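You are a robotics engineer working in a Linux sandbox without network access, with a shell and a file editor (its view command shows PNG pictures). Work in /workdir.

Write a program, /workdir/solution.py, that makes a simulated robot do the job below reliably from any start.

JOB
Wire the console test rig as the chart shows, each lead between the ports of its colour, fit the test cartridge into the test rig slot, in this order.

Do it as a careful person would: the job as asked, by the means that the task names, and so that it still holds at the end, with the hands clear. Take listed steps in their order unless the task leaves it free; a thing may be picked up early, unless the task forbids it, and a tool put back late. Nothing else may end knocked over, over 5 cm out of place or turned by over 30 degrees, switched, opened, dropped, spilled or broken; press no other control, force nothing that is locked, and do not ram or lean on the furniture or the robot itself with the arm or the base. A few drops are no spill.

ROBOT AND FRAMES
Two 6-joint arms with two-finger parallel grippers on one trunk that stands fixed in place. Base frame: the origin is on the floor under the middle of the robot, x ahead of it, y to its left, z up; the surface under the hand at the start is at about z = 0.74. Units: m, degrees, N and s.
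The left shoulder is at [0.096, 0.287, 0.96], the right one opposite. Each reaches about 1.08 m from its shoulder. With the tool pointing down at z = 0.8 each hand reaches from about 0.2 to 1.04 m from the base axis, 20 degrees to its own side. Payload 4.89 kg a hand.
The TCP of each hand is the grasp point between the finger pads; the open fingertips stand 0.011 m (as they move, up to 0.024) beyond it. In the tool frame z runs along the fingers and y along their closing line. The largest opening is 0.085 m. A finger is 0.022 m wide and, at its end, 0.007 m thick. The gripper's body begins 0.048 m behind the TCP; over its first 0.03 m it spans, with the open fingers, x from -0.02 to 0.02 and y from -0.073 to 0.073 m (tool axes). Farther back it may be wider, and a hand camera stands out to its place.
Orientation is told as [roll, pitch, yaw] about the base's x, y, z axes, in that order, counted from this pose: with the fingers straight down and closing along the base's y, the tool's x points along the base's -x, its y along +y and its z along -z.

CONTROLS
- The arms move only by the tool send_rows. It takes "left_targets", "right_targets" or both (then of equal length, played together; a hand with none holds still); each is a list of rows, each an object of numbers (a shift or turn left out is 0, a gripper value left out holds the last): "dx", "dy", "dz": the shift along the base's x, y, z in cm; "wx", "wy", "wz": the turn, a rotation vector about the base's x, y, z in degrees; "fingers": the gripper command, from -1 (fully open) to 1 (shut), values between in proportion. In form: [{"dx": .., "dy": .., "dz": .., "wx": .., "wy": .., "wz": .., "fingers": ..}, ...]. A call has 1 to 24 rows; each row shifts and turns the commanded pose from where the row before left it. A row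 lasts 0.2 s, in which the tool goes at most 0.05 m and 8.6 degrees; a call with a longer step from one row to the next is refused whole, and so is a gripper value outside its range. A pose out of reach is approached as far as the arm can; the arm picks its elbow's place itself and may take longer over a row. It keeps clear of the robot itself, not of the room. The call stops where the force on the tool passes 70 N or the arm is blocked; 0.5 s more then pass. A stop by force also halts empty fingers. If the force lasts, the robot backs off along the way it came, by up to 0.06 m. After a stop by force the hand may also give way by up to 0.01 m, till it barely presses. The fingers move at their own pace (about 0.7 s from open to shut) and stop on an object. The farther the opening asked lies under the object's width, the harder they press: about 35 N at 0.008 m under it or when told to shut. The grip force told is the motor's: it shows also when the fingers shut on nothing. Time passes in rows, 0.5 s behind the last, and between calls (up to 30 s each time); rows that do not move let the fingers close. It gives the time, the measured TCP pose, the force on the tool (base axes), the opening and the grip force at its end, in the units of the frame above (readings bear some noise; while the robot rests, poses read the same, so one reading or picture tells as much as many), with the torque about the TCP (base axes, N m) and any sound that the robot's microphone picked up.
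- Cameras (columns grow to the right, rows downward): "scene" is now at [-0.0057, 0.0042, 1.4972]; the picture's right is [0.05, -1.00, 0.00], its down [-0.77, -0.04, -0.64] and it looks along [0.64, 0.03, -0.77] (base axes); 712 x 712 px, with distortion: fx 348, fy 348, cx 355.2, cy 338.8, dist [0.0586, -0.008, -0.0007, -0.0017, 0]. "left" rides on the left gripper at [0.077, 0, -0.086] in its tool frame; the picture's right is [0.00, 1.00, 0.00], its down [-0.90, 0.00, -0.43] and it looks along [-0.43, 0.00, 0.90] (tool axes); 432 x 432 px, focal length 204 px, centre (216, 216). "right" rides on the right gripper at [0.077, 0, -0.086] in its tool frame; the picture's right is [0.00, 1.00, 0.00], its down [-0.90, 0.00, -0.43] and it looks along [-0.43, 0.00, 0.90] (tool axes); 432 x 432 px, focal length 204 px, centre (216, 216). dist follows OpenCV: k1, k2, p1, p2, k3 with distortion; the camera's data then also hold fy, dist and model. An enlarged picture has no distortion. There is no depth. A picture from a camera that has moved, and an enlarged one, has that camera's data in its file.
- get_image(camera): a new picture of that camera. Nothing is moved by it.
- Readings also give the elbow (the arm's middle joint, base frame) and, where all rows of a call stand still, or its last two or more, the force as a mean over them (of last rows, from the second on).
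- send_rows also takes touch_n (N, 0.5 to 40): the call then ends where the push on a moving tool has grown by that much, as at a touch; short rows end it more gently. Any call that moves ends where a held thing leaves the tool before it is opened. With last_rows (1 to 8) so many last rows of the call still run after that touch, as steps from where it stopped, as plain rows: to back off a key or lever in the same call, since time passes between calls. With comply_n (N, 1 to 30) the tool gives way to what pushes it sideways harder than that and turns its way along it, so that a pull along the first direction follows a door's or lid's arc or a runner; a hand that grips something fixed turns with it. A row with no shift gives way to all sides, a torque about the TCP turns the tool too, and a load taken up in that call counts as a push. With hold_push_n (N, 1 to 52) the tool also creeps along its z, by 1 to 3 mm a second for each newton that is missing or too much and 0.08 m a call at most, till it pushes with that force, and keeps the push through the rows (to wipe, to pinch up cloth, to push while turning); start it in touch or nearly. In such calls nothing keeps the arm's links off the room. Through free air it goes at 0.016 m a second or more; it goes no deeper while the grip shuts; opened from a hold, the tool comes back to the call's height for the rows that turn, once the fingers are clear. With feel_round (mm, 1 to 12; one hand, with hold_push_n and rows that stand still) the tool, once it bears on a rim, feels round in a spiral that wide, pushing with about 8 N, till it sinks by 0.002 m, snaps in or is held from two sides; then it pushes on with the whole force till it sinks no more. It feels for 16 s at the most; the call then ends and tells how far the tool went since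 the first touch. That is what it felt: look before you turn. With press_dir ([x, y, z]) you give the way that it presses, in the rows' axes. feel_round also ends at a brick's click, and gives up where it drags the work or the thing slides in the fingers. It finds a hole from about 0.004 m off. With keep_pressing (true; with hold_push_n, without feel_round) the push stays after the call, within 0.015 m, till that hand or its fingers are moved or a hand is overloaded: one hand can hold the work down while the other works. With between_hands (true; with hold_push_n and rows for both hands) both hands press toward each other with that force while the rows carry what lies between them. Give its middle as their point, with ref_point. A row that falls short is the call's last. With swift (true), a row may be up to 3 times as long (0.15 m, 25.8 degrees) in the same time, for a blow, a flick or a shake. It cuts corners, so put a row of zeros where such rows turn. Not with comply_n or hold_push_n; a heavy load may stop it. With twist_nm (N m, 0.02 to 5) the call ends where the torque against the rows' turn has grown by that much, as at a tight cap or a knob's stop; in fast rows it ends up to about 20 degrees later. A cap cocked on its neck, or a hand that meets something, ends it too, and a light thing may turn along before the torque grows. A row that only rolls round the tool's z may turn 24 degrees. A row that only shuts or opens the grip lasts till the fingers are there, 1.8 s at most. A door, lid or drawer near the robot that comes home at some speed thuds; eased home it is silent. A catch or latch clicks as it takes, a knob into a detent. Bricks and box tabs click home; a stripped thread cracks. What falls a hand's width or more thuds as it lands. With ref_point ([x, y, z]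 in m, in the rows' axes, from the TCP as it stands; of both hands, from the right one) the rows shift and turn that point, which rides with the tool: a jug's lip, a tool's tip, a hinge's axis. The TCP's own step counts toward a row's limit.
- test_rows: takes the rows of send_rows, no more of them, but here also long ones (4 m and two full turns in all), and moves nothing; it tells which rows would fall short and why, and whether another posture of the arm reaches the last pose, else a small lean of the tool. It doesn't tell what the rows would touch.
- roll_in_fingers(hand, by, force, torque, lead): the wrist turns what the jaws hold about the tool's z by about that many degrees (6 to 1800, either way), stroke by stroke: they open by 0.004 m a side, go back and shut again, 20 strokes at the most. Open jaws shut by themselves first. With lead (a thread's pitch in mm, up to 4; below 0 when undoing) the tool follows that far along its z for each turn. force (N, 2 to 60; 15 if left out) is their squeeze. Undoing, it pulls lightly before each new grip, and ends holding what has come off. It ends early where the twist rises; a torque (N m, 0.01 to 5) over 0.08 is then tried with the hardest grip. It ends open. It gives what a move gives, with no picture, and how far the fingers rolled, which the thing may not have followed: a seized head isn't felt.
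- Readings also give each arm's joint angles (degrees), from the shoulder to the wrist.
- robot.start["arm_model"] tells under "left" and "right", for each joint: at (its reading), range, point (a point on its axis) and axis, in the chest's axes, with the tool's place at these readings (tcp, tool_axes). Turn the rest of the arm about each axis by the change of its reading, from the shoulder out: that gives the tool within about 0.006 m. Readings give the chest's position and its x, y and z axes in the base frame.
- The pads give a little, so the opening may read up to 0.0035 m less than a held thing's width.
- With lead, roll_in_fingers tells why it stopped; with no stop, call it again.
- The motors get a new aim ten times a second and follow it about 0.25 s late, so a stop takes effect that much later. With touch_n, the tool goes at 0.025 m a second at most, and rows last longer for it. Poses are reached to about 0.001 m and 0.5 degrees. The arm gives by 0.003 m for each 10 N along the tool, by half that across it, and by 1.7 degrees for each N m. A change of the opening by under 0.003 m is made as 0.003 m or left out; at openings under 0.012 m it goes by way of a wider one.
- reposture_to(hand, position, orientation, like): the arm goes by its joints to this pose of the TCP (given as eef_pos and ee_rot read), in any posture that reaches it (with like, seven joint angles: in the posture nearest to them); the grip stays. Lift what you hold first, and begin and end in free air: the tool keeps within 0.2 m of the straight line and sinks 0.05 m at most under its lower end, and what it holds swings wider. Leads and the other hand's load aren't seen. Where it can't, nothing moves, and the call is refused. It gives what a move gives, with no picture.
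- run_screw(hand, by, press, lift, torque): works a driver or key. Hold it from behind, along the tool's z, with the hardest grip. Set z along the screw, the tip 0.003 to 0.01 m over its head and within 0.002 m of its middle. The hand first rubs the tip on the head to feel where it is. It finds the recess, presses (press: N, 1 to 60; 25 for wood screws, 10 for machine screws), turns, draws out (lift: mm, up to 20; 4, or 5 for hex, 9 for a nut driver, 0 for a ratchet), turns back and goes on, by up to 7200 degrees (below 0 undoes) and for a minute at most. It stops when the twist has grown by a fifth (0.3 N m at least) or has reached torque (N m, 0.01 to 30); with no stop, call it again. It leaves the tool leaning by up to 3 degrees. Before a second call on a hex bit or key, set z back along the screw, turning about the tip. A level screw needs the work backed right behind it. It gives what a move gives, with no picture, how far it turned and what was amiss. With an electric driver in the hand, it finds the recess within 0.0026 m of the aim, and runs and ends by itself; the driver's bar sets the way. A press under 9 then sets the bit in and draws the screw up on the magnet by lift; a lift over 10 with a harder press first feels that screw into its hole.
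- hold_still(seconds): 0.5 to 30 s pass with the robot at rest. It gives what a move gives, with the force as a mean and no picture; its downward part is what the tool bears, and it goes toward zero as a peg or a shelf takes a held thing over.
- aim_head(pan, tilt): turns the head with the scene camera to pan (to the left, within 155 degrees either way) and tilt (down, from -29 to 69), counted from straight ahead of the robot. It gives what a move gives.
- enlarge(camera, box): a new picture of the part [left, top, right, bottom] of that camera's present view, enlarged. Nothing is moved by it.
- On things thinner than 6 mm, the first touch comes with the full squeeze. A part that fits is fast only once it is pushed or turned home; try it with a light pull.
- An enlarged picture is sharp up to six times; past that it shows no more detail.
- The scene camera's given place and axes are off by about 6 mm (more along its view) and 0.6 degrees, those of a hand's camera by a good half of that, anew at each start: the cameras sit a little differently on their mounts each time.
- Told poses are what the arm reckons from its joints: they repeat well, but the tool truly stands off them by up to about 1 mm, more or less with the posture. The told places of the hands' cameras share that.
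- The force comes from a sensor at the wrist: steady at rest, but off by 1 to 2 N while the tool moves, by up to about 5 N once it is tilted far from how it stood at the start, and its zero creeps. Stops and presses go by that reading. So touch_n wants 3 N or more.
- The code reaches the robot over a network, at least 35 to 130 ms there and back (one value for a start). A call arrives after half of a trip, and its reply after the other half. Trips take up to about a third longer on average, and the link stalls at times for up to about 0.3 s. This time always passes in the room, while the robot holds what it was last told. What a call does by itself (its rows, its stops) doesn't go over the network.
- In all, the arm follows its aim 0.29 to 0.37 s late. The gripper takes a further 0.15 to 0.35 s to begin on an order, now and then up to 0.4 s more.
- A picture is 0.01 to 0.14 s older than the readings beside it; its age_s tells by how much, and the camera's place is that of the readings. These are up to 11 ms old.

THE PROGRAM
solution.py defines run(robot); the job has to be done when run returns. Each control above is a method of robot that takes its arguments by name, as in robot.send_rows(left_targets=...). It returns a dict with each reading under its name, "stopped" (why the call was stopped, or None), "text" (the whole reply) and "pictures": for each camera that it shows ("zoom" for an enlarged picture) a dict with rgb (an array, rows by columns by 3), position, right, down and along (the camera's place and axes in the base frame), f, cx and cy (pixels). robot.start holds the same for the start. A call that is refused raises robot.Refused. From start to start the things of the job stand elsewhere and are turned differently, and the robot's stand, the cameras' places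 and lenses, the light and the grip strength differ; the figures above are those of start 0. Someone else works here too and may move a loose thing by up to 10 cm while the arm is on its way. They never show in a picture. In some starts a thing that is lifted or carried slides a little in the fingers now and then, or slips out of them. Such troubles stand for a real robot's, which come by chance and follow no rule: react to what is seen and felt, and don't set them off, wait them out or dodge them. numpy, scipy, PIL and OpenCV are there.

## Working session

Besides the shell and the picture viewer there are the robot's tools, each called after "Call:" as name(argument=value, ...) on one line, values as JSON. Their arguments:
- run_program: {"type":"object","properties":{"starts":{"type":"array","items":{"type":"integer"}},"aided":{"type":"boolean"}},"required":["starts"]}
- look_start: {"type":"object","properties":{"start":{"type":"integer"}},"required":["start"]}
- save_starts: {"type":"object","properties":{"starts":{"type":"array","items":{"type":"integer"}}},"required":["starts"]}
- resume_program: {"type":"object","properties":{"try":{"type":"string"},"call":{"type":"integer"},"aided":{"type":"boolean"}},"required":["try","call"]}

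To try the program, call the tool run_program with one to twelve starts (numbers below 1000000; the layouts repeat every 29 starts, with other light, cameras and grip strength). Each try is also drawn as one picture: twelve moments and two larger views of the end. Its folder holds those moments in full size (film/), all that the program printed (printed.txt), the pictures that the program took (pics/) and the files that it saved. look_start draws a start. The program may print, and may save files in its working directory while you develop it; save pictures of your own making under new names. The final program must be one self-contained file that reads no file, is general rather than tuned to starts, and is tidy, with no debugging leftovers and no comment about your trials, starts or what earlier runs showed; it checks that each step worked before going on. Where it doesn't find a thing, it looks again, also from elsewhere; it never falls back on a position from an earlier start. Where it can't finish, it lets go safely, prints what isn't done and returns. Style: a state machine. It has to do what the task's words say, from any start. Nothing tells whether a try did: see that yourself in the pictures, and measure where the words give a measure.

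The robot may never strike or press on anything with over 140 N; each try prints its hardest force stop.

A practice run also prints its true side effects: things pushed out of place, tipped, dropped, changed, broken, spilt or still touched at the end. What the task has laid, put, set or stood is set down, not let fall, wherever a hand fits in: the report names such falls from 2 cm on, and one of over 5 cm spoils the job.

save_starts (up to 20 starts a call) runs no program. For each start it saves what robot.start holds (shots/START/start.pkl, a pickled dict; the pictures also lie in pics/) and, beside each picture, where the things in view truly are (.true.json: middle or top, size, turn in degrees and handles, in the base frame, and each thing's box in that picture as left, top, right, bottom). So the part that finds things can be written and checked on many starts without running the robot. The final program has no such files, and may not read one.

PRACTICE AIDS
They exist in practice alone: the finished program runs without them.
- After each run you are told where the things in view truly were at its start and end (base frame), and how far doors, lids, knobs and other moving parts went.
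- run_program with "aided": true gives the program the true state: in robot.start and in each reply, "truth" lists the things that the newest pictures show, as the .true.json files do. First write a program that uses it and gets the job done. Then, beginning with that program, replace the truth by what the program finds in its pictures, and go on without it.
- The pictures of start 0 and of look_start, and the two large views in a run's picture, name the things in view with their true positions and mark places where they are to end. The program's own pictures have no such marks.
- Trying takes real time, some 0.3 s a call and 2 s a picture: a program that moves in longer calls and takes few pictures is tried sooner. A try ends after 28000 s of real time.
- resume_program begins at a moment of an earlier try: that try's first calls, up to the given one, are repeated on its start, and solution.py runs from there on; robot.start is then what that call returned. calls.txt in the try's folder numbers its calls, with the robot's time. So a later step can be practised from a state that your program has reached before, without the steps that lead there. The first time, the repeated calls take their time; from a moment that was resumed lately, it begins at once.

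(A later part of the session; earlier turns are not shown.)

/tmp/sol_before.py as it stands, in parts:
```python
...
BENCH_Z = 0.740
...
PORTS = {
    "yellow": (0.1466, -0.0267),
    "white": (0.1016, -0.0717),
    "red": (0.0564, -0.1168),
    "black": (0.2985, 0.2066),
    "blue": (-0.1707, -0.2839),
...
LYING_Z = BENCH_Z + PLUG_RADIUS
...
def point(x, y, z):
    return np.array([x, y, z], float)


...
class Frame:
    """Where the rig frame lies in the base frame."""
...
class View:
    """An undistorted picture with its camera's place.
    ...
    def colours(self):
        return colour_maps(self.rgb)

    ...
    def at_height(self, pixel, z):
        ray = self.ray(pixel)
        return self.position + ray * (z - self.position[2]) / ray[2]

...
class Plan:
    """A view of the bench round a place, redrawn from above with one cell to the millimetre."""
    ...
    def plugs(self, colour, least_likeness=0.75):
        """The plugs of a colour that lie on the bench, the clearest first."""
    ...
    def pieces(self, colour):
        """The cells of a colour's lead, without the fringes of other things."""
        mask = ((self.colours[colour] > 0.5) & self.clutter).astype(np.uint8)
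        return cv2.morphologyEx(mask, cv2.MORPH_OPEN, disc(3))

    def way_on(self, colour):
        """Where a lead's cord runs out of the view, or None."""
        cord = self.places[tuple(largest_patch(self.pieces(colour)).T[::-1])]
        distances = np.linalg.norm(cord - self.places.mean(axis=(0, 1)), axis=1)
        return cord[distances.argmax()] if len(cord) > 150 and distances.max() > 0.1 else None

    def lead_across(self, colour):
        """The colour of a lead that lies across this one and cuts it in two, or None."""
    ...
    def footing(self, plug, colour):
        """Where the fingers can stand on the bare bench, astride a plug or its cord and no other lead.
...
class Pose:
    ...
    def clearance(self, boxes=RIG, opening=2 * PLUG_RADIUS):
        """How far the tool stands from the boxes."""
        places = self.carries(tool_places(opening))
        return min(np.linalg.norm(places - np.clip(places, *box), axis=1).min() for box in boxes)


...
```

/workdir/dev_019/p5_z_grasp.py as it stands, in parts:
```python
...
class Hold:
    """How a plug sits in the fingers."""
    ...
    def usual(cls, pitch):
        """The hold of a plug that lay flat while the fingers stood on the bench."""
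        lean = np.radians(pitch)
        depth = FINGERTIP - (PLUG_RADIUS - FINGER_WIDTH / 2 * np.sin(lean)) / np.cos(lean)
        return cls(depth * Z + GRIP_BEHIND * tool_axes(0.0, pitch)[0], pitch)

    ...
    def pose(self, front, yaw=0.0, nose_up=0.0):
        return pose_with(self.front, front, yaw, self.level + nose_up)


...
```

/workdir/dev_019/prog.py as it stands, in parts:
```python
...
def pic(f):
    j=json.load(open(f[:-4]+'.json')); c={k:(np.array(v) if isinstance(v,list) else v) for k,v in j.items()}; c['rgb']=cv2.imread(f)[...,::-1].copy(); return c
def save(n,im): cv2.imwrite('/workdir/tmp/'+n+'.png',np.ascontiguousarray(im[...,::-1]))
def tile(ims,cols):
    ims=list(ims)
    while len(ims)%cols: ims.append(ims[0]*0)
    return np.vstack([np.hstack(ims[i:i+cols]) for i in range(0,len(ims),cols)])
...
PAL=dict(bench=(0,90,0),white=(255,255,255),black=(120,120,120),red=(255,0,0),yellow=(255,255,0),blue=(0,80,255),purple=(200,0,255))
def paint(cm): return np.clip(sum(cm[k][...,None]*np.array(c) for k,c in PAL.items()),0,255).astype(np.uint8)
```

```bash
cd /workdir && cat dev/p4_plug.py
```

```text
# ------------------------------------------------------------------ finding plugs

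SURE = 0.75                # the score from which a match is taken for a plug


@dataclass
class Plug:
    """A plug's pose: the middle of its body's front face and the way its pin points."""
    front: np.ndarray
    yaw: float
    pitch: float = 0.0
    score: float = 0.0     # how well it matched when it was found

    @property
    def axis(self):
        return turn(self.yaw, self.pitch)[:, 0]

    def at(self, ahead):
        """The place on the axis that lies so far ahead of the front face."""
        return self.front + np.multiply.outer(ahead, self.axis)

    def moved(self, ahead=0.0, left=0.0, yaw=0.0, pitch=0.0):
        """The plug shifted along its own axes and turned about the place where it is gripped."""
        middle = self.at(-GRIP_BEHIND) + turn(self.yaw, self.pitch) @ (ahead, left, 0.0)
        yaw, pitch = self.yaw + yaw, self.pitch + pitch
        return Plug(middle + GRIP_BEHIND * turn(yaw, pitch)[:, 0], yaw, pitch, self.score)

    def resting(self):
        """The plug raised or lowered so that it rests on the bench."""
        behind, radius = np.array(PLUG_PROFILE)
        lowest = (self.at(-behind)[:, 2] - radius * np.cos(np.radians(self.pitch))).min()
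        return Plug(self.front + (BENCH_Z - lowest) * Z, self.yaw, self.pitch, self.score)

    def outline(self, eye):
        """Places on the body's outline as seen from the eye, and the way out at each.

        The first RIM_POINTS of them lie on the rim of the front face.
        """
        axis, sight = self.axis, unit(self.front - eye)
        side = unit(np.cross(axis, sight))
        ahead, radial = np.cross(sight, side), np.cross(side, axis)
        slant = radial @ ahead
        angle = np.arccos(np.linspace(-0.8, 0.8, RIM_POINTS))[:, None]
        rim = self.front + PLUG_RADIUS * (np.cos(angle) * side + np.sin(angle) * radial * np.sign(slant))
        rim_out = np.cos(angle) * abs(slant) * side + np.sin(angle) * ahead
        behind = np.linspace(0.001, PLUG_LENGTH - 0.001, 24)
        across = np.outer(np.interp(behind, *PLUG_PROFILE), side)
        return (np.vstack([rim, self.at(-behind) + across, self.at(-behind) - across]),
                np.vstack([rim_out / np.linalg.norm(rim_out, axis=1, keepdims=True), [side] * 24, [-side] * 24]))


def find_edges(view, colour, places, outward, reach):
    """Where the colour ends within `reach` of an outline.

    Gives which outline points have such an edge, and for these its pixel and the way
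    out in metres per pixel.
    """
    offsets = np.linspace(-reach, reach, 25)
    profiles = view.sample(view.colours[colour], places[:, None] + offsets[:, None] * outward[:, None])
    found = (profiles[:, :3].mean(axis=1) > 0.6) & (profiles[:, -3:].mean(axis=1) < 0.35)
    edges = places + outward * reach * (2 * profiles.mean(axis=1, keepdims=True) - 1)
    pixels = view.project(edges)
    steps = (view.project(edges + 0.001 * outward) - pixels) / 0.001
    return found, pixels[found], (steps / (steps ** 2).sum(axis=1, keepdims=True))[found]


def fit_plug(guess, colour, view, leeway, reaches=(0.003, 0.002, 0.0015)):
    """Fit a plug's outline to a view; `leeway` (ahead, left, yaw) bounds softly how far it may move.

    Gives the plug and the shares of its rim and of its sides that the view bears out.
    """
    pixel_size = np.linalg.norm(guess.front - view.position) / view.f      # colours bleed by about a pixel
    scale = np.r_[leeway, pixel_size]
    values = np.zeros(len(scale))

    def placed(values):
        ahead, left, yaw, bleed = values * scale
        plug = guess.moved(ahead, left, yaw)
        places, outward = plug.outline(view.position)
        return plug, places + bleed * outward, outward

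    def misses(values, found, pixels, ways):
        return ((pixels - view.project(placed(values)[1][found])) * ways).sum(axis=1)

    def errors(values, *edges):
        edge_errors = misses(values, *edges) / 0.0004
        return np.r_[edge_errors / (1 + edge_errors ** 2) ** 0.25, values]

    for reach in reaches:
        edges = find_edges(view, colour, *placed(values)[1:], reach)
        values = least_squares(errors, values, args=edges, max_nfev=8).x
    borne_out = edges[0].copy()
    borne_out[borne_out] = abs(misses(values, *edges)) < 0.0008
    return placed(values)[0], borne_out[:RIM_POINTS].mean(), borne_out[RIM_POINTS:].mean()


def half_widths(plug, colour, view, ahead, most):
    """Half the width that the colour has in a view, across places on a plug's axis."""
    left, step = np.linspace(-most, most, 51, retstep=True)
    image = view.colours["grey" if colour in ("white", "black") else colour]
    return view.sample(image, plug.at(ahead)[:, None] + np.outer(left, turn(plug.yaw)[:, 1])).sum(axis=1) * step / 2


def fit_ends(guess, colour, view, resting=False):
    """Shift a plug along its axis and pitch it, so that its body ends where a view shows it to.

    The view is from above and behind, where the length that shows depends much on the pitch.
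    """
    marked = np.array([0.0025, 0.004])         # half widths that mark the tail and the front
    ahead = np.arange(-0.055, 0.022, 0.0002)
    middle = np.searchsorted(ahead, -PLUG_LENGTH / 2)
    excess = half_widths(guess, colour, view, ahead, 0.005) - np.where(ahead < ahead[middle], *marked)
    totals = np.cumsum(np.clip(excess, -0.0004, 0.0004))
    ends = view.project(guess.at(ahead[[totals[:middle].argmin(), middle + totals[middle:].argmax()]]))
    heights = np.sqrt(np.array([0.003, PLUG_RADIUS]) ** 2 - marked ** 2)
    marks = np.array([(-BODY_LENGTH[colour], 0.0, -heights[0]), (0.0, 0.0, heights[1])])

    def placed(values):
        plug = guess.moved(ahead=values[0] / 1000, pitch=values[1])
        return plug.resting() if resting else plug

    def misses(values):
        plug = placed(values)
        return (view.project(plug.front + marks @ turn(plug.yaw, plug.pitch).T) - ends).ravel()

    return placed(least_squares(misses, np.zeros(2), bounds=((-25, -30), (25, 20))).x)


def is_borne_out(plug, colour, view, least_sides=0.4):
    """Whether a view shows a plug's rim and sides where they should be."""
    _, rim, sides = fit_plug(plug, colour, view, (0.0005, 0.001, 3.0), (0.0015,))
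    return rim >= 0.2 and sides >= least_sides


def gap_at_port(y, colour, view):
    """How far a port's plug stands out, told by its tapering tail in a view from above. Infinite if it's gone."""
    behind, gaps = np.arange(0.016, 0.050, 0.0005), np.arange(-0.005, 0.015, 0.0005)
    radii = half_widths(Plug(port_at(y), 0.0), colour, view, -behind, 0.008)
    if radii.mean() < CORD_RADIUS:
        return np.inf
    misses = radii - np.interp(behind - gaps[:, None], *PLUG_PROFILE, right=CORD_RADIUS)
    return gaps[abs(misses - np.median(misses, axis=1, keepdims=True)).sum(axis=1).argmin()]


class Plan:
    """A view of the bench round a place, redrawn from above with one cell to the millimetre."""

    def __init__(self, view, place, half=200):
        steps = np.arange(-half, half + 1) * 0.001
        self.view = view
        self.places = point(place[0], place[1], LYING_Z) + steps[:, None, None] * X + steps[None, :, None] * Y
        self.seen = view.sample((~view.covered_by(RIG)).astype(np.float32), self.places) > 0.99
        self.colours = {name: view.sample(image, self.places) * self.seen
                        for name, image in view.colours.items()}
        other = (self.colours["bench"] < 0.5).astype(np.uint8)
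        wide = cv2.morphologyEx(other, cv2.MORPH_OPEN, disc(31))
        self.clutter = (cv2.morphologyEx(other, cv2.MORPH_OPEN, disc(3)) > wide) & self.seen

    def likeness(self, colour, cells, yaw):
        """How well a plug matches that has the middle of its thick part at each cell."""
        ahead, left = np.mgrid[-42:24:2, -10:11:2].reshape(2, -1) * 0.001
        beyond = abs(left) - np.interp(-ahead, *PLUG_PROFILE)
        alongside = (ahead < 0) & (ahead > -PLUG_LENGTH)
        tip = PIN_LENGTH[colour]
        parts = ((colour, 1.0, alongside & (beyond < -0.0005)),
                 (colour, -0.6, alongside & (beyond > 0.0015) & (beyond < 0.005)),
                 (colour, -0.4, (ahead > 0.003) & (ahead < 0.007) & (abs(left) > 0.003) & (beyond < 0.001)),
                 (colour, -0.2, (ahead > tip + 0.003) & (beyond < -0.001)),
                 ("yellow", 0.2, (ahead > 0.003) & (ahead < tip) & (left == 0)))
        offsets = np.column_stack([ahead + 0.01, left]) @ turn(yaw)[:2, :2].T * 1000
        score = 0.0
        for name, weight, part in parts:
            at = np.clip(cells[:, None] + offsets[part].round().astype(int), 0, len(self.places) - 1)
            score += weight * self.colours[name][at[..., 0], at[..., 1]].mean(axis=1)
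        return score

    def plugs(self, colour, least_likeness=0.75):
        """The plugs of a colour that lie on the bench, the clearest first."""
        cells = np.argwhere(cv2.erode(self.pieces(colour), disc(7)))
        if not len(cells):
            return []
        yaws = np.arange(-180.0, 180.0, 6.0)
        scores = np.array([self.likeness(colour, cells, yaw) for yaw in yaws])
        plugs = []
        while scores.max() > least_likeness and len(plugs) < 3:
            best_yaw, best_cell = np.unravel_index(scores.argmax(), scores.shape)
            guess = Plug(self.places[tuple(cells[best_cell])], yaws[best_yaw], 0.0, scores.max()).moved(ahead=0.01)
            plug, rim, sides = fit_plug(guess, colour, self.view, (0.003, 0.002, 6.0))
            LOG('cand', colour, scores.max(), rim, sides, plug)
            plug.score = (guess.score + sides + min(2 * rim, 1.0)) / 3
            plugs.append(plug)
            ahead, left, _ = ((self.places[tuple(cells.T)] - guess.front) @ turn(guess.yaw)).T
            scores[:, (abs(ahead + 0.012) < 0.025) & (abs(left) < 0.008)] = 0
        return sorted(plugs, key=lambda plug: -plug.score)

    def pieces(self, colour):
        """The cells of a colour's lead, without the fringes of other things."""
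        mask = ((self.colours[colour] > 0.5) & self.clutter).astype(np.uint8)
        return cv2.morphologyEx(mask, cv2.MORPH_OPEN, disc(3))

    def way_on(self, colour):
        """Where a lead's cord runs out of the view, or None."""
        cord = self.places[tuple(largest_patch(self.pieces(colour)).T[::-1])]
        distances = np.linalg.norm(cord - self.places.mean(axis=(0, 1)), axis=1)
        return cord[distances.argmax()] if len(cord) > 150 and distances.max() > 0.1 else None

    def lead_across(self, colour):
        """The colour of a lead that lies across this one and cuts it in two, or None."""
        count, labels, stats, _ = cv2.connectedComponentsWithStats(self.pieces(colour))
        near_pieces = np.zeros(labels.shape, np.uint8)
        for piece in range(1, count):
            if stats[piece, cv2.CC_STAT_AREA] > 100:
                near_pieces += cv2.dilate((labels == piece).astype(np.uint8), disc(15))
        amounts = {other: self.pieces(other)[near_pieces > 1].sum() for other in PORTS if other != colour}
        other = max(amounts, key=amounts.get)
        return other if amounts[other] > 8 else None

    def footing(self, plug, colour):
        """Where the fingers can stand on the bare bench, astride a plug or its cord and no other lead.

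        Gives how far that is behind the place of the grip and their opening, or None.
        """
        ahead, left, _ = ((self.places[self.clutter] - plug.at(-GRIP_BEHIND)) @ turn(plug.yaw)).T
        foreign = sum(self.pieces(other) for other in PORTS if other != colour)[self.clutter] > 0
        for back in np.arange(0.0, 0.06, 0.008):
            radius = np.interp(GRIP_BEHIND + back - FINGER_WIDTH / 2, *PLUG_PROFILE)
            for opening in (WIDE_OPENING, 0.020, NARROW_OPENING, 0.013):
                inner = np.where(foreign, radius + 0.001, opening / 2 - 0.001)
                in_the_way = ((abs(left) > inner) & (abs(left) < opening / 2 + FINGER_THICKNESS + 0.001)
                              & (abs(ahead + back) < FINGER_WIDTH / 2 + 0.001))
                if opening > 2 * radius + 0.004 and in_the_way.sum() < 5:
                    return back, opening
        return None
```

```bash
cd /workdir && cat dev/p1_head.py; cat dev/prog.py; cat dev/rec.py; cat dev/tail.py
```

```text
"""Wire the console test rig, then fit the test cartridge.

The program is a state machine (class Job). It finds the rig by its coloured ports,
calibrates each hand's camera on them, plugs in the five leads one plug at a time,
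inspects the wiring and fits the cartridge with its label to the front.

Unless a name says otherwise, places are in the rig frame: x runs into the rig from
the plane of its ports, y along the row of ports to the left, z up from the floor.
Lengths are in metres, angles in degrees, forces in newtons.
"""
from dataclasses import dataclass, field
from functools import cache, cached_property
from itertools import combinations, product

import cv2
import numpy as np
from scipy.optimize import least_squares, minimize
from scipy.spatial.transform import Rotation

# ------------------------------------------------------------------ the rig and its parts

BENCH_Z = 0.740
BOARD_Z = 0.754
PORT_Z = 0.784
PORT_RADIUS = 0.0105
# The two ports (left, right) that the chart joins with the lead of each colour.
PORTS = {
    "yellow": (0.1466, -0.0267),
    "white": (0.1016, -0.0717),
    "red": (0.0564, -0.1168),
    "black": (0.2985, 0.2066),
    "blue": (-0.1707, -0.2839),
}
PIN_LENGTH = {"yellow": 0.009, "white": 0.009, "red": 0.009, "black": 0.010, "blue": 0.014}
BODY_LENGTH = {"yellow": 0.0365, "white": 0.0372, "red": 0.0361, "black": 0.0346, "blue": 0.0366}
PLUG_LENGTH = 0.036
PLUG_RADIUS = 0.006
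CORD_RADIUS = 0.0021
# A plug's radius (second row) at distances behind its front face (first row).
PLUG_PROFILE = ((0.0, 0.020, 0.027, 0.0271, 0.036), (0.006, 0.006, 0.0045, 0.004, 0.0032))
LYING_Z = BENCH_Z + PLUG_RADIUS
GRIP_BEHIND = 0.016        # the fingers' middle stands this far behind a plug's front face
RIM_POINTS = 10
SLOT = np.array([0.0555, 0.131, 0.830])            # the middle of the slot's mouth
SLOT_DEPTH = 0.014
CARTRIDGE_SIZE = np.array([0.012, 0.070, 0.062])   # its thickness, width and height
# Boxes as (lowest corner, highest corner).
BENCH = ((-1.0, -1.0, 0.0), (1.0, 1.0, BENCH_Z))
BOARD = ((-0.015, -0.431, BENCH_Z), (0.113, 0.435, BOARD_Z))
SUPPLY = ((0.0, 0.260, BOARD_Z), (0.100, 0.336, 0.820))
CONSOLE = ((0.0, 0.030, BOARD_Z), (0.115, 0.233, 0.816))
SCALER = ((0.0, -0.200, BOARD_Z), (0.115, 0.000, 0.816))
MONITOR = ((0.0, -0.390, BOARD_Z), (0.100, -0.225, 0.888))
COLLAR = ((0.042, 0.089, 0.816), (0.069, 0.173, 0.830))
CHART = ((0.190, -0.210, BENCH_Z), (0.300, 0.210, 1.010))
HOLDER = ((0.009, 0.382, BOARD_Z), (0.051, 0.405, 0.765))
STORED_CARTRIDGE = ((-0.006, 0.386, BOARD_Z), (0.066, 0.401, 0.817))
SEATED_PLUGS = tuple(((-0.055, y - 0.007, 0.765), (0.0, y + 0.007, 0.791)) for ys in PORTS.values() for y in ys)
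BARE_RIG = (BOARD, SUPPLY, CONSOLE, SCALER, MONITOR, COLLAR, HOLDER, CHART)
RIG = (*BARE_RIG, STORED_CARTRIDGE)
WIRED_RIG = (*BARE_RIG, *SEATED_PLUGS, BENCH)

# ------------------------------------------------------------------ the robot

MAX_OPENING = 0.085
WIDE_OPENING = 0.024       # at which the fingers pass a plug with room to spare
NARROW_OPENING = 0.017     # at which they just pass it
FINGERTIP = 0.024          # how far the nearly shut fingertips stand beyond the TCP
FINGER_WIDTH = 0.022
FINGER_THICKNESS = 0.007
FINGER_LINK = 0.057        # the fingers swing on links this long, so their tips draw back as they open
# The gripper's body, its camera and the wrist, as boxes in the tool frame.
TOOL_BODY = (((-0.020, -0.070, -0.095), (0.020, 0.070, -0.045)),
             ((-0.055, -0.045, -0.160), (0.040, 0.045, -0.080)),
             ((0.060, -0.022, -0.120), (0.101, 0.022, -0.082)),
             ((-0.060, -0.060, -0.300), (0.060, 0.060, -0.160)))
ROW_TIME = 0.2
TRAVEL_X = 0.125           # this far in, the gripper passes in front of the chart
TRAVEL_Z = 0.94            # at this height the gripper passes over the rig
POINTING_DOWN = np.diag([-1.0, 1.0, -1.0])
X, Y, Z = np.eye(3)


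# ------------------------------------------------------------------ geometry

def turn(yaw=0.0, pitch=0.0):
    """The rotation that raises the x axis by pitch, then swings it left by yaw."""
    return Rotation.from_euler("yz", [-pitch, yaw], degrees=True).as_matrix()


def tool_axes(yaw, pitch):
    """The axes of a tool whose fingers lean forward from straight down by pitch."""
    return turn(yaw, pitch) @ POINTING_DOWN


def wrap(angle):
    return (angle + 180.0) % 360.0 - 180.0


def unit(vector):
    return vector / np.linalg.norm(vector)


def point(x, y, z):
    return np.array([x, y, z], float)


def port_at(y):
    return point(0.0, y, PORT_Z)


def open_place(place):
    """The nearest place on the bench over which a hand can stand clear of the chart and the wall."""
    x, y = np.clip(place[:2], (-0.25, -0.62), (0.22, 0.62))
    if x > CHART[0][0] - 0.14:
        y = np.copysign(max(abs(y), CHART[1][1] + 0.11), y)
    return point(x, y, BENCH_Z)


def box_points(box, count=2):
    """A lattice of places that fills a box; its corners if the count is two."""
    return np.stack(np.meshgrid(*np.linspace(*box, count).T), axis=-1).reshape(-1, 3)


class Frame:
    """Where the rig frame lies in the base frame."""

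    def __init__(self, origin=(0.0, 0.0, 0.0), yaw=0.0):
        self.origin, self.yaw, self.axes = np.array(origin, float), yaw, turn(yaw)

    def to_base(self, places):
        return self.origin + places @ self.axes.T

    def to_rig(self, places):
        return (places - self.origin) @ self.axes

    def then(self, other):
        """The frame that lies at `other` within this one."""
        return Frame(self.to_base(other.origin), self.yaw + other.yaw)


class View:
    """An undistorted picture with its camera's place.

    `mount` (shift and rotation vector, in the camera's axes) corrects the told place.
    """

    def __init__(self, picture, frame, mount=np.zeros(6)):
        told = np.column_stack([picture[k] for k in ("right", "down", "along")])
        self.picture = picture
        self.rgb = picture["rgb"]
        self.f = picture["f"]
        self.centre = np.array([picture["cx"], picture["cy"]]) - 0.5
        self.position = frame.to_rig(picture["position"] + told @ mount[:3])
        self.axes = frame.axes.T @ told @ Rotation.from_rotvec(mount[3:]).as_matrix()

    @cached_property
    def colours(self):
        return colour_maps(self.rgb)

    def project(self, places):
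        local = (np.asarray(places) - self.position) @ self.axes
        return self.centre + self.f * local[..., :2] / np.maximum(local[..., 2:], 1e-3)

    def ray(self, pixel):
        return unit(self.axes @ np.append((pixel - self.centre) / self.f, 1.0))

    def at_height(self, pixel, z):
        ray = self.ray(pixel)
        return self.position + ray * (z - self.position[2]) / ray[2]

    def shows(self, places, border=0):
        pixels = self.project(places)
        return np.all((pixels >= border) & (pixels <= len(self.rgb) - 1 - border), axis=-1)

    def sample(self, image, places):
        """The values of `image` (laid out like the picture) at a 2-D grid of places."""
        pixels = self.project(places).astype(np.float32)
        return cv2.remap(image, pixels[..., 0], pixels[..., 1], cv2.INTER_LINEAR)

    def covered_by(self, boxes):
        """A mask of the pixels that the boxes cover."""
        mask = np.zeros(self.rgb.shape[:2], np.uint8)
        for box in boxes:
            pixels = np.clip(self.project(box_points(box)), -1e5, 1e5).round().astype(np.int32)
            cv2.fillConvexPoly(mask, cv2.convexHull(pixels), 1)
        return mask.astype(bool)


import glob,json,pickle,sys,time,os
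def LOG(*a): LOGS.append(a)
LOGS=[]
for _f in sorted(glob.glob('/workdir/dev/p[0-9]*_*.py')): exec(compile(open(_f).read(),_f,'exec'))
np.set_printoptions(precision=4,suppress=True,linewidth=160)
def pic(f):
    j=json.load(open(f[:-4]+'.json')); c={k:(np.array(v) if isinstance(v,list) else v) for k,v in j.items()}; c['rgb']=cv2.imread(f)[...,::-1].copy(); return c
def save(n,im): cv2.imwrite('/workdir/tmp/'+n+'.png',np.ascontiguousarray(im[...,::-1]))
def tile(ims,cols):
    ims=list(ims)
    while len(ims)%cols: ims.append(ims[0]*0)
    return np.vstack([np.hstack(ims[i:i+cols]) for i in range(0,len(ims),cols)])
def draw_plug(im,view,plug,col=(255,0,255),k=1):
    for u in view.project(plug.outline(view.position)[0]): cv2.circle(im,tuple(((u+.5)*k*16-8).astype(int)),12,col,-1,cv2.LINE_AA,4)
def draw_box(im,view,box,col=(255,255,0),k=1):
    c=box_points(box); u=((view.project(c)+.5)*k).astype(int)
    for i in range(8):
        for b in (1,2,4):
            if not i&b: cv2.line(im,tuple(u[i]),tuple(u[i|b]),col,1)
PAL=dict(bench=(0,90,0),white=(255,255,255),black=(120,120,120),red=(255,0,0),yellow=(255,255,0),blue=(0,80,255),purple=(200,0,255))
def paint(cm): return np.clip(sum(cm[k][...,None]*np.array(c) for k,c in PAL.items()),0,255).astype(np.uint8)
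from prog import *
def records(prefix,kinds):
    out=[]
    for run in sorted(glob.glob(f'/workdir/runs/{prefix}_start*')):
        if not os.path.exists(run+'/out.pkl'): continue
        R,_=pickle.load(open(run+'/out.pkl','rb'))
        files=sorted(glob.glob(run+'/pics/*zoom.json'),key=lambda f:int(os.path.basename(f).split('_')[0]))
        pos=np.array([json.load(open(f))['position'] for f in files]); last=0
        def view(v,start):
            d=np.linalg.norm(pos-v['position'],axis=1); d[:start]+=1
            i=int(np.argmin(d)); w=View(pic(files[i][:-5]+'.png'),Frame(*v['frame']),v['mount']); w.file=files[i]; return w,i
        for r in R:
            if r['kind'] not in kinds: continue
            r['view'],last=view(r['view'],last); last+=1
            if 'over' in r: r['over'],_=view(r['over'],0)
            r['run']=os.path.basename(run); out.append(r)
    return out
def true_near(r,guess):
    best=None
    for f,y,p in r['truth']:
        t=Plug(f,y,p); L=0.036-PIN_LENGTH[r['colour']]
        if abs(wrap(y-guess.yaw))>90 and not r.get('fixed'): c=t.at(-L/2); t=Plug(c,wrap(y+180),p); t.front=t.at(L/2)
        if best is None or np.linalg.norm(t.front-guess.front)<np.linalg.norm(best.front-guess.front): best=t
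    return best


# ======== dev logging
import pickle, traceback
RECORD = []
TRUTH = [None]
np.set_printoptions(precision=4, suppress=True, linewidth=200)
class Spy:
    def __init__(s, robot): s._r = robot; s.start = robot.start; s.Refused = robot.Refused; s.n = 0; s.t = 0; s.texts = []
    def __getattr__(s, name):
        f = getattr(s._r, name)
        def call(**kw):
            r = f(**kw); s.n += 1; s.t = r.get('time_s', s.t)
            if r.get('truth') and r.get('pictures'): TRUTH[0] = r['truth']
            if 'heard' in r['text']: note('heard', r['text'].partition('heard:')[2].strip().split('\n')[0][:40])
            if r.get('stopped') and 'as was asked' not in r['stopped']: note('STOP', r['stopped'][:200])
            s.texts.append((s.n, name, r['text']))
            return r
        return call
SPY = [None]; JOB = [None]; LINES = []
def note(*a):
    LINES.append(f'{SPY[0].n:3d} {SPY[0].t:5.1f} ' + ' '.join(str(x) for x in a))
def mm(v): return str((np.asarray(v) * 1000).round(1))
def true_plugs(hand, colour):
    out = []
    for t in TRUTH[0] or []:
        if 'plug' in t['name']:
            p = Plug(hand.frame.to_rig(np.array(t['centre'])), wrap(t['yaw'] + 90 - hand.frame.yaw), t['tilt'] - 90)
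            for q in (p, Plug(p.front, wrap(p.yaw + 180), p.pitch)):
                out.append(Plug(q.at((0.036 - PIN_LENGTH[colour]) / 2), q.yaw, q.pitch))
    return out
def versus(plug):
    j = JOB[0]; T = true_plugs(j.hand, j.lead.colour)
    if not T: return ''
    t = min(T, key=lambda t: np.linalg.norm(t.front - plug.front))
    return f'err{mm((plug.front - t.front) @ turn(plug.yaw))} dyaw {wrap(plug.yaw - t.yaw):.1f} dpitch {plug.pitch - t.pitch:.1f} (true {t.pitch})'
def P(p): return f'({p.front[0]:.3f},{p.front[1]:.3f},{p.front[2]:.4f} y{p.yaw:.0f} p{p.pitch:.1f} s{p.score:.2f})'
def slim(v): return dict(position=v.picture['position'], frame=(JOB[0].hand.frame.origin, JOB[0].hand.frame.yaw), mount=JOB[0].hand.mount)
def PP(p): return (p.front.copy(), p.yaw, p.pitch)
def LOG(kind, *a):
    j = JOB[0]
    if kind == 'state':
        JOB[0] = j = a[1]; note('==', a[0], j.lead.colour if j.lead else '', j.hand.name if j.hand else '')
    elif kind == 'move':
        if (not a[1] and 'touch_n' not in a[6]) or (a[1] and np.linalg.norm(a[3]) > 0.003): note('MOVE', a[0], a[1], mm(a[3]), round(a[4], 1), a[5])
    elif kind == 'settle': note('settle', mm(a[0]), a[1].round(1))
    elif kind == 'calib': note('calib', a[0], a[1].origin, round(a[1].yaw, 2), mm(a[2]), len(a[3]), mm([np.median(a[3]), a[3].max()]))
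    elif kind == 'spot': note('spot', a[0], a[1])
    elif kind == 'found':
        note('found', [P(p) + ' room ' + ('%.0f/%.0f' % tuple(np.array(a[1].footing(p, j.lead.colour)) * 1000) if a[1].footing(p, j.lead.colour) else '0/0') for p in a[0]], a[1].lead_across(j.lead.colour))
        RECORD.append(dict(kind=kind, colour=j.lead.colour, view=slim(a[1].view), plugs=[PP(p) for p in a[0]], truth=[PP(p) for p in true_plugs(j.hand, j.lead.colour)], middle=a[1].places[200, 200]))
    elif kind == 'close':
        note('close', P(a[1]), round(a[2], 2), round(a[3], 2), versus(a[1]))
        RECORD.append(dict(kind=kind, colour=j.lead.colour, view=slim(a[4]), guess=PP(a[0]), truth=[PP(p) for p in true_plugs(j.hand, j.lead.colour)]))
    elif kind == 'gripped': note('gripped', versus(a[0]), 'footing', mm(a[1]), 'off', mm(a[2]), 'w', a[3], 'hold', mm(a[4].front), round(a[4].level, 1))
    elif kind == 'inhand':
        note('inhand moved', mm((a[1].front - a[0].front) @ turn(a[0].yaw)), f'p {a[1].pitch - a[0].pitch:.1f} ({a[1].pitch:.1f})', round(a[2], 2), round(a[3], 2), versus(a[1]), 'w', j.hand.width, 'port', j.port, j.trail)
        RECORD.append(dict(kind=kind, colour=j.lead.colour, view=slim(a[4]), guess=PP(a[0]), truth=[PP(p) for p in true_plugs(j.hand, j.lead.colour)]))
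    elif kind == 'port': note('port', None if a[0] is None else mm(a[0]))
    elif kind == 'pushed': note('pushed', a[0], mm(a[1]), a[2])
    elif kind == 'wiring': note('gaps', mm(a[2])); RECORD.append(dict(kind=kind, view=slim(a[0]), middle=a[1], truth=[(t['name'], j.hand.frame.to_rig(np.array(t['centre']))) for t in TRUTH[0] or [] if 'plug' in t['name']]))
    elif kind == 'cartridge':
        t = [(j.hand.frame.to_rig(np.array(t['centre'])), t['tilt']) for t in TRUTH[0] or [] if 'cartridge' in t['name']]
        note(kind, a[0] and (a[0].middle, a[0].axes.T.round(2).tolist(), a[0].label_seen), t)
    elif kind in ('cand', 'hang', 'collar', 'choice'): pass
    else: note(kind, *a)
def run(robot):
    SPY[0] = Spy(robot)
    try:
        globals().get('Trial', Job)(SPY[0]).run()
    except Exception:
        traceback.print_exc(); LINES.append(traceback.format_exc())
    finally:
        open('log.txt', 'w').write('\n'.join(LINES) + '\n'); pickle.dump((RECORD, SPY[0].texts), open('out.pkl', 'wb'))
        states = [l.split()[3] for l in LINES if ' == ' in l]
        print({s: states.count(s) for s in ('survey', 'find_plug', 'sight_plug', 'take_plug', 'push_plug', 'put_down', 'recover', 'unplug', 'find_cartridge', 'stand_cartridge') if s in states})
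```

```bash
cd /workdir/dev && cp -r ../dev ../dev_022 2>/dev/null; cat > t20.py <<'E'
from prog import *
F=Frame((0.672,-0.003,0),2.0)
ims=[]
for n,col in (('042','blue'),('045','white'),('045','blue'),('099','blue')):
    v=View(pic(f'/workdir/runs/022_start303/pics/{n}_zoom.png'),F)
    mid=v.at_height(v.centre*0+216,BENCH_Z)-0.02*X
    p=Plan(v,mid)
    pl=p.plugs(col)
    print(n,col,mid,[(q.front,round(q.yaw),round(q.score,2),p.footing(q,col)) for q in pl],'across',p.lead_across(col),'way',p.way_on(col))
    if n=='099':
        for q in pl:
            print([(pitch,round(Hold.usual(pitch).pose(point(*q.front[:2],LYING_Z),q.yaw).clearance(),4)) for pitch in range(0,45,5)])
    im=paint({**{k:p.pieces(k) if k in PORTS else p.colours[k]*0 for k in PAL}})
    im[~p.seen]=60
    ims.append(cv2.resize(im,None,fx=1.6,fy=1.6,interpolation=cv2.INTER_NEAREST))
save('a',tile(ims,2))
E
python3 t20.py; grep -n "class Hold" -A32 p5_z_grasp.py
```

```text
042 blue [-0.0132 -0.5217  0.74  ] [(array([ 0.0561, -0.5182,  0.746 ]), -11, np.float64(1.07), (np.float64(0.0), 0.024)), (array([ 0.0481, -0.5591,  0.746 ]), -11, np.float64(1.07), (np.float64(0.0), 0.024))] across white way None
045 white [-0.0936 -0.5104  0.74  ] [(array([-0.0207, -0.5481,  0.746 ]), 6, np.float64(1.06), None), (array([-0.0253, -0.5066,  0.746 ]), 6, np.float64(1.05), None)] across blue way None
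045 blue [-0.0936 -0.5104  0.74  ] [(array([ 0.0552, -0.5186,  0.746 ]), -11, np.float64(1.05), (np.float64(0.0), 0.024)), (array([ 0.0472, -0.5594,  0.746 ]), -11, np.float64(1.05), (np.float64(0.0), 0.024))] across None way None
099 blue [-0.0124 -0.5177  0.74  ] [(array([-0.0318, -0.4464,  0.746 ]), -58, np.float64(1.03), (np.float64(0.0), 0.024)), (array([-0.0708, -0.4357,  0.746 ]), -99, np.float64(1.02), (np.float64(0.032), 0.024))] across None way [-0.0644 -0.3927  0.746 ]
[(0, np.float64(0.0)), (5, np.float64(0.0)), (10, np.float64(0.0)), (15, np.float64(0.0)), (20, np.float64(0.0)), (25, np.float64(0.0)), (30, np.float64(0.0)), (35, np.float64(0.0)), (40, np.float64(0.0))]
[(0, np.float64(0.0173)), (5, np.float64(0.0119)), (10, np.float64(0.0022)), (15, np.float64(0.0)), (20, np.float64(0.0)), (25, np.float64(0.0)), (30, np.float64(0.0)), (35, np.float64(0.0)), (40, np.float64(0.0))]
5:class Hold:
6-    """How a plug sits in the fingers."""
7-    front: np.ndarray      # the middle of its front face, in the tool frame
8-    level: float           # the tool's pitch at which it is level
9-
10-    @classmethod
11-    def of(cls, plug, pose):
12-        return cls((plug.front - pose.position) @ pose.axes, pose.pitch - plug.pitch)
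13-
14-    @classmethod
15-    def usual(cls, pitch):
16-        """The hold of a plug that lay flat while the fingers stood on the bench."""
17-        lean = np.radians(pitch)
18-        depth = FINGERTIP - (PLUG_RADIUS - FINGER_WIDTH / 2 * np.sin(lean)) / np.cos(lean)
19-        return cls(depth * Z + GRIP_BEHIND * tool_axes(0.0, pitch)[0], pitch)
20-
21-    def plug(self, pose):
22-        return Plug(pose.carries(self.front), pose.yaw, pose.pitch - self.level)
23-
24-    def pose(self, front, yaw=0.0, nose_up=0.0):
25-        return pose_with(self.front, front, yaw, self.level + nose_up)
26-
27-
28-@dataclass
29-class Grasp:
30-    """A way to take the cartridge, and to stand it on one of its narrow sides."""
31-    pose: Pose
32-    width: float           # of the cartridge between the fingers
33-    foot: np.ndarray       # the middle of that side, in the tool frame
34-    level: float           # the tool's pitch at which that side is down
35-    slot_yaw: float        # the tool's yaw at which the cartridge goes into the slot; None if it can't
36-
37-    @property
```

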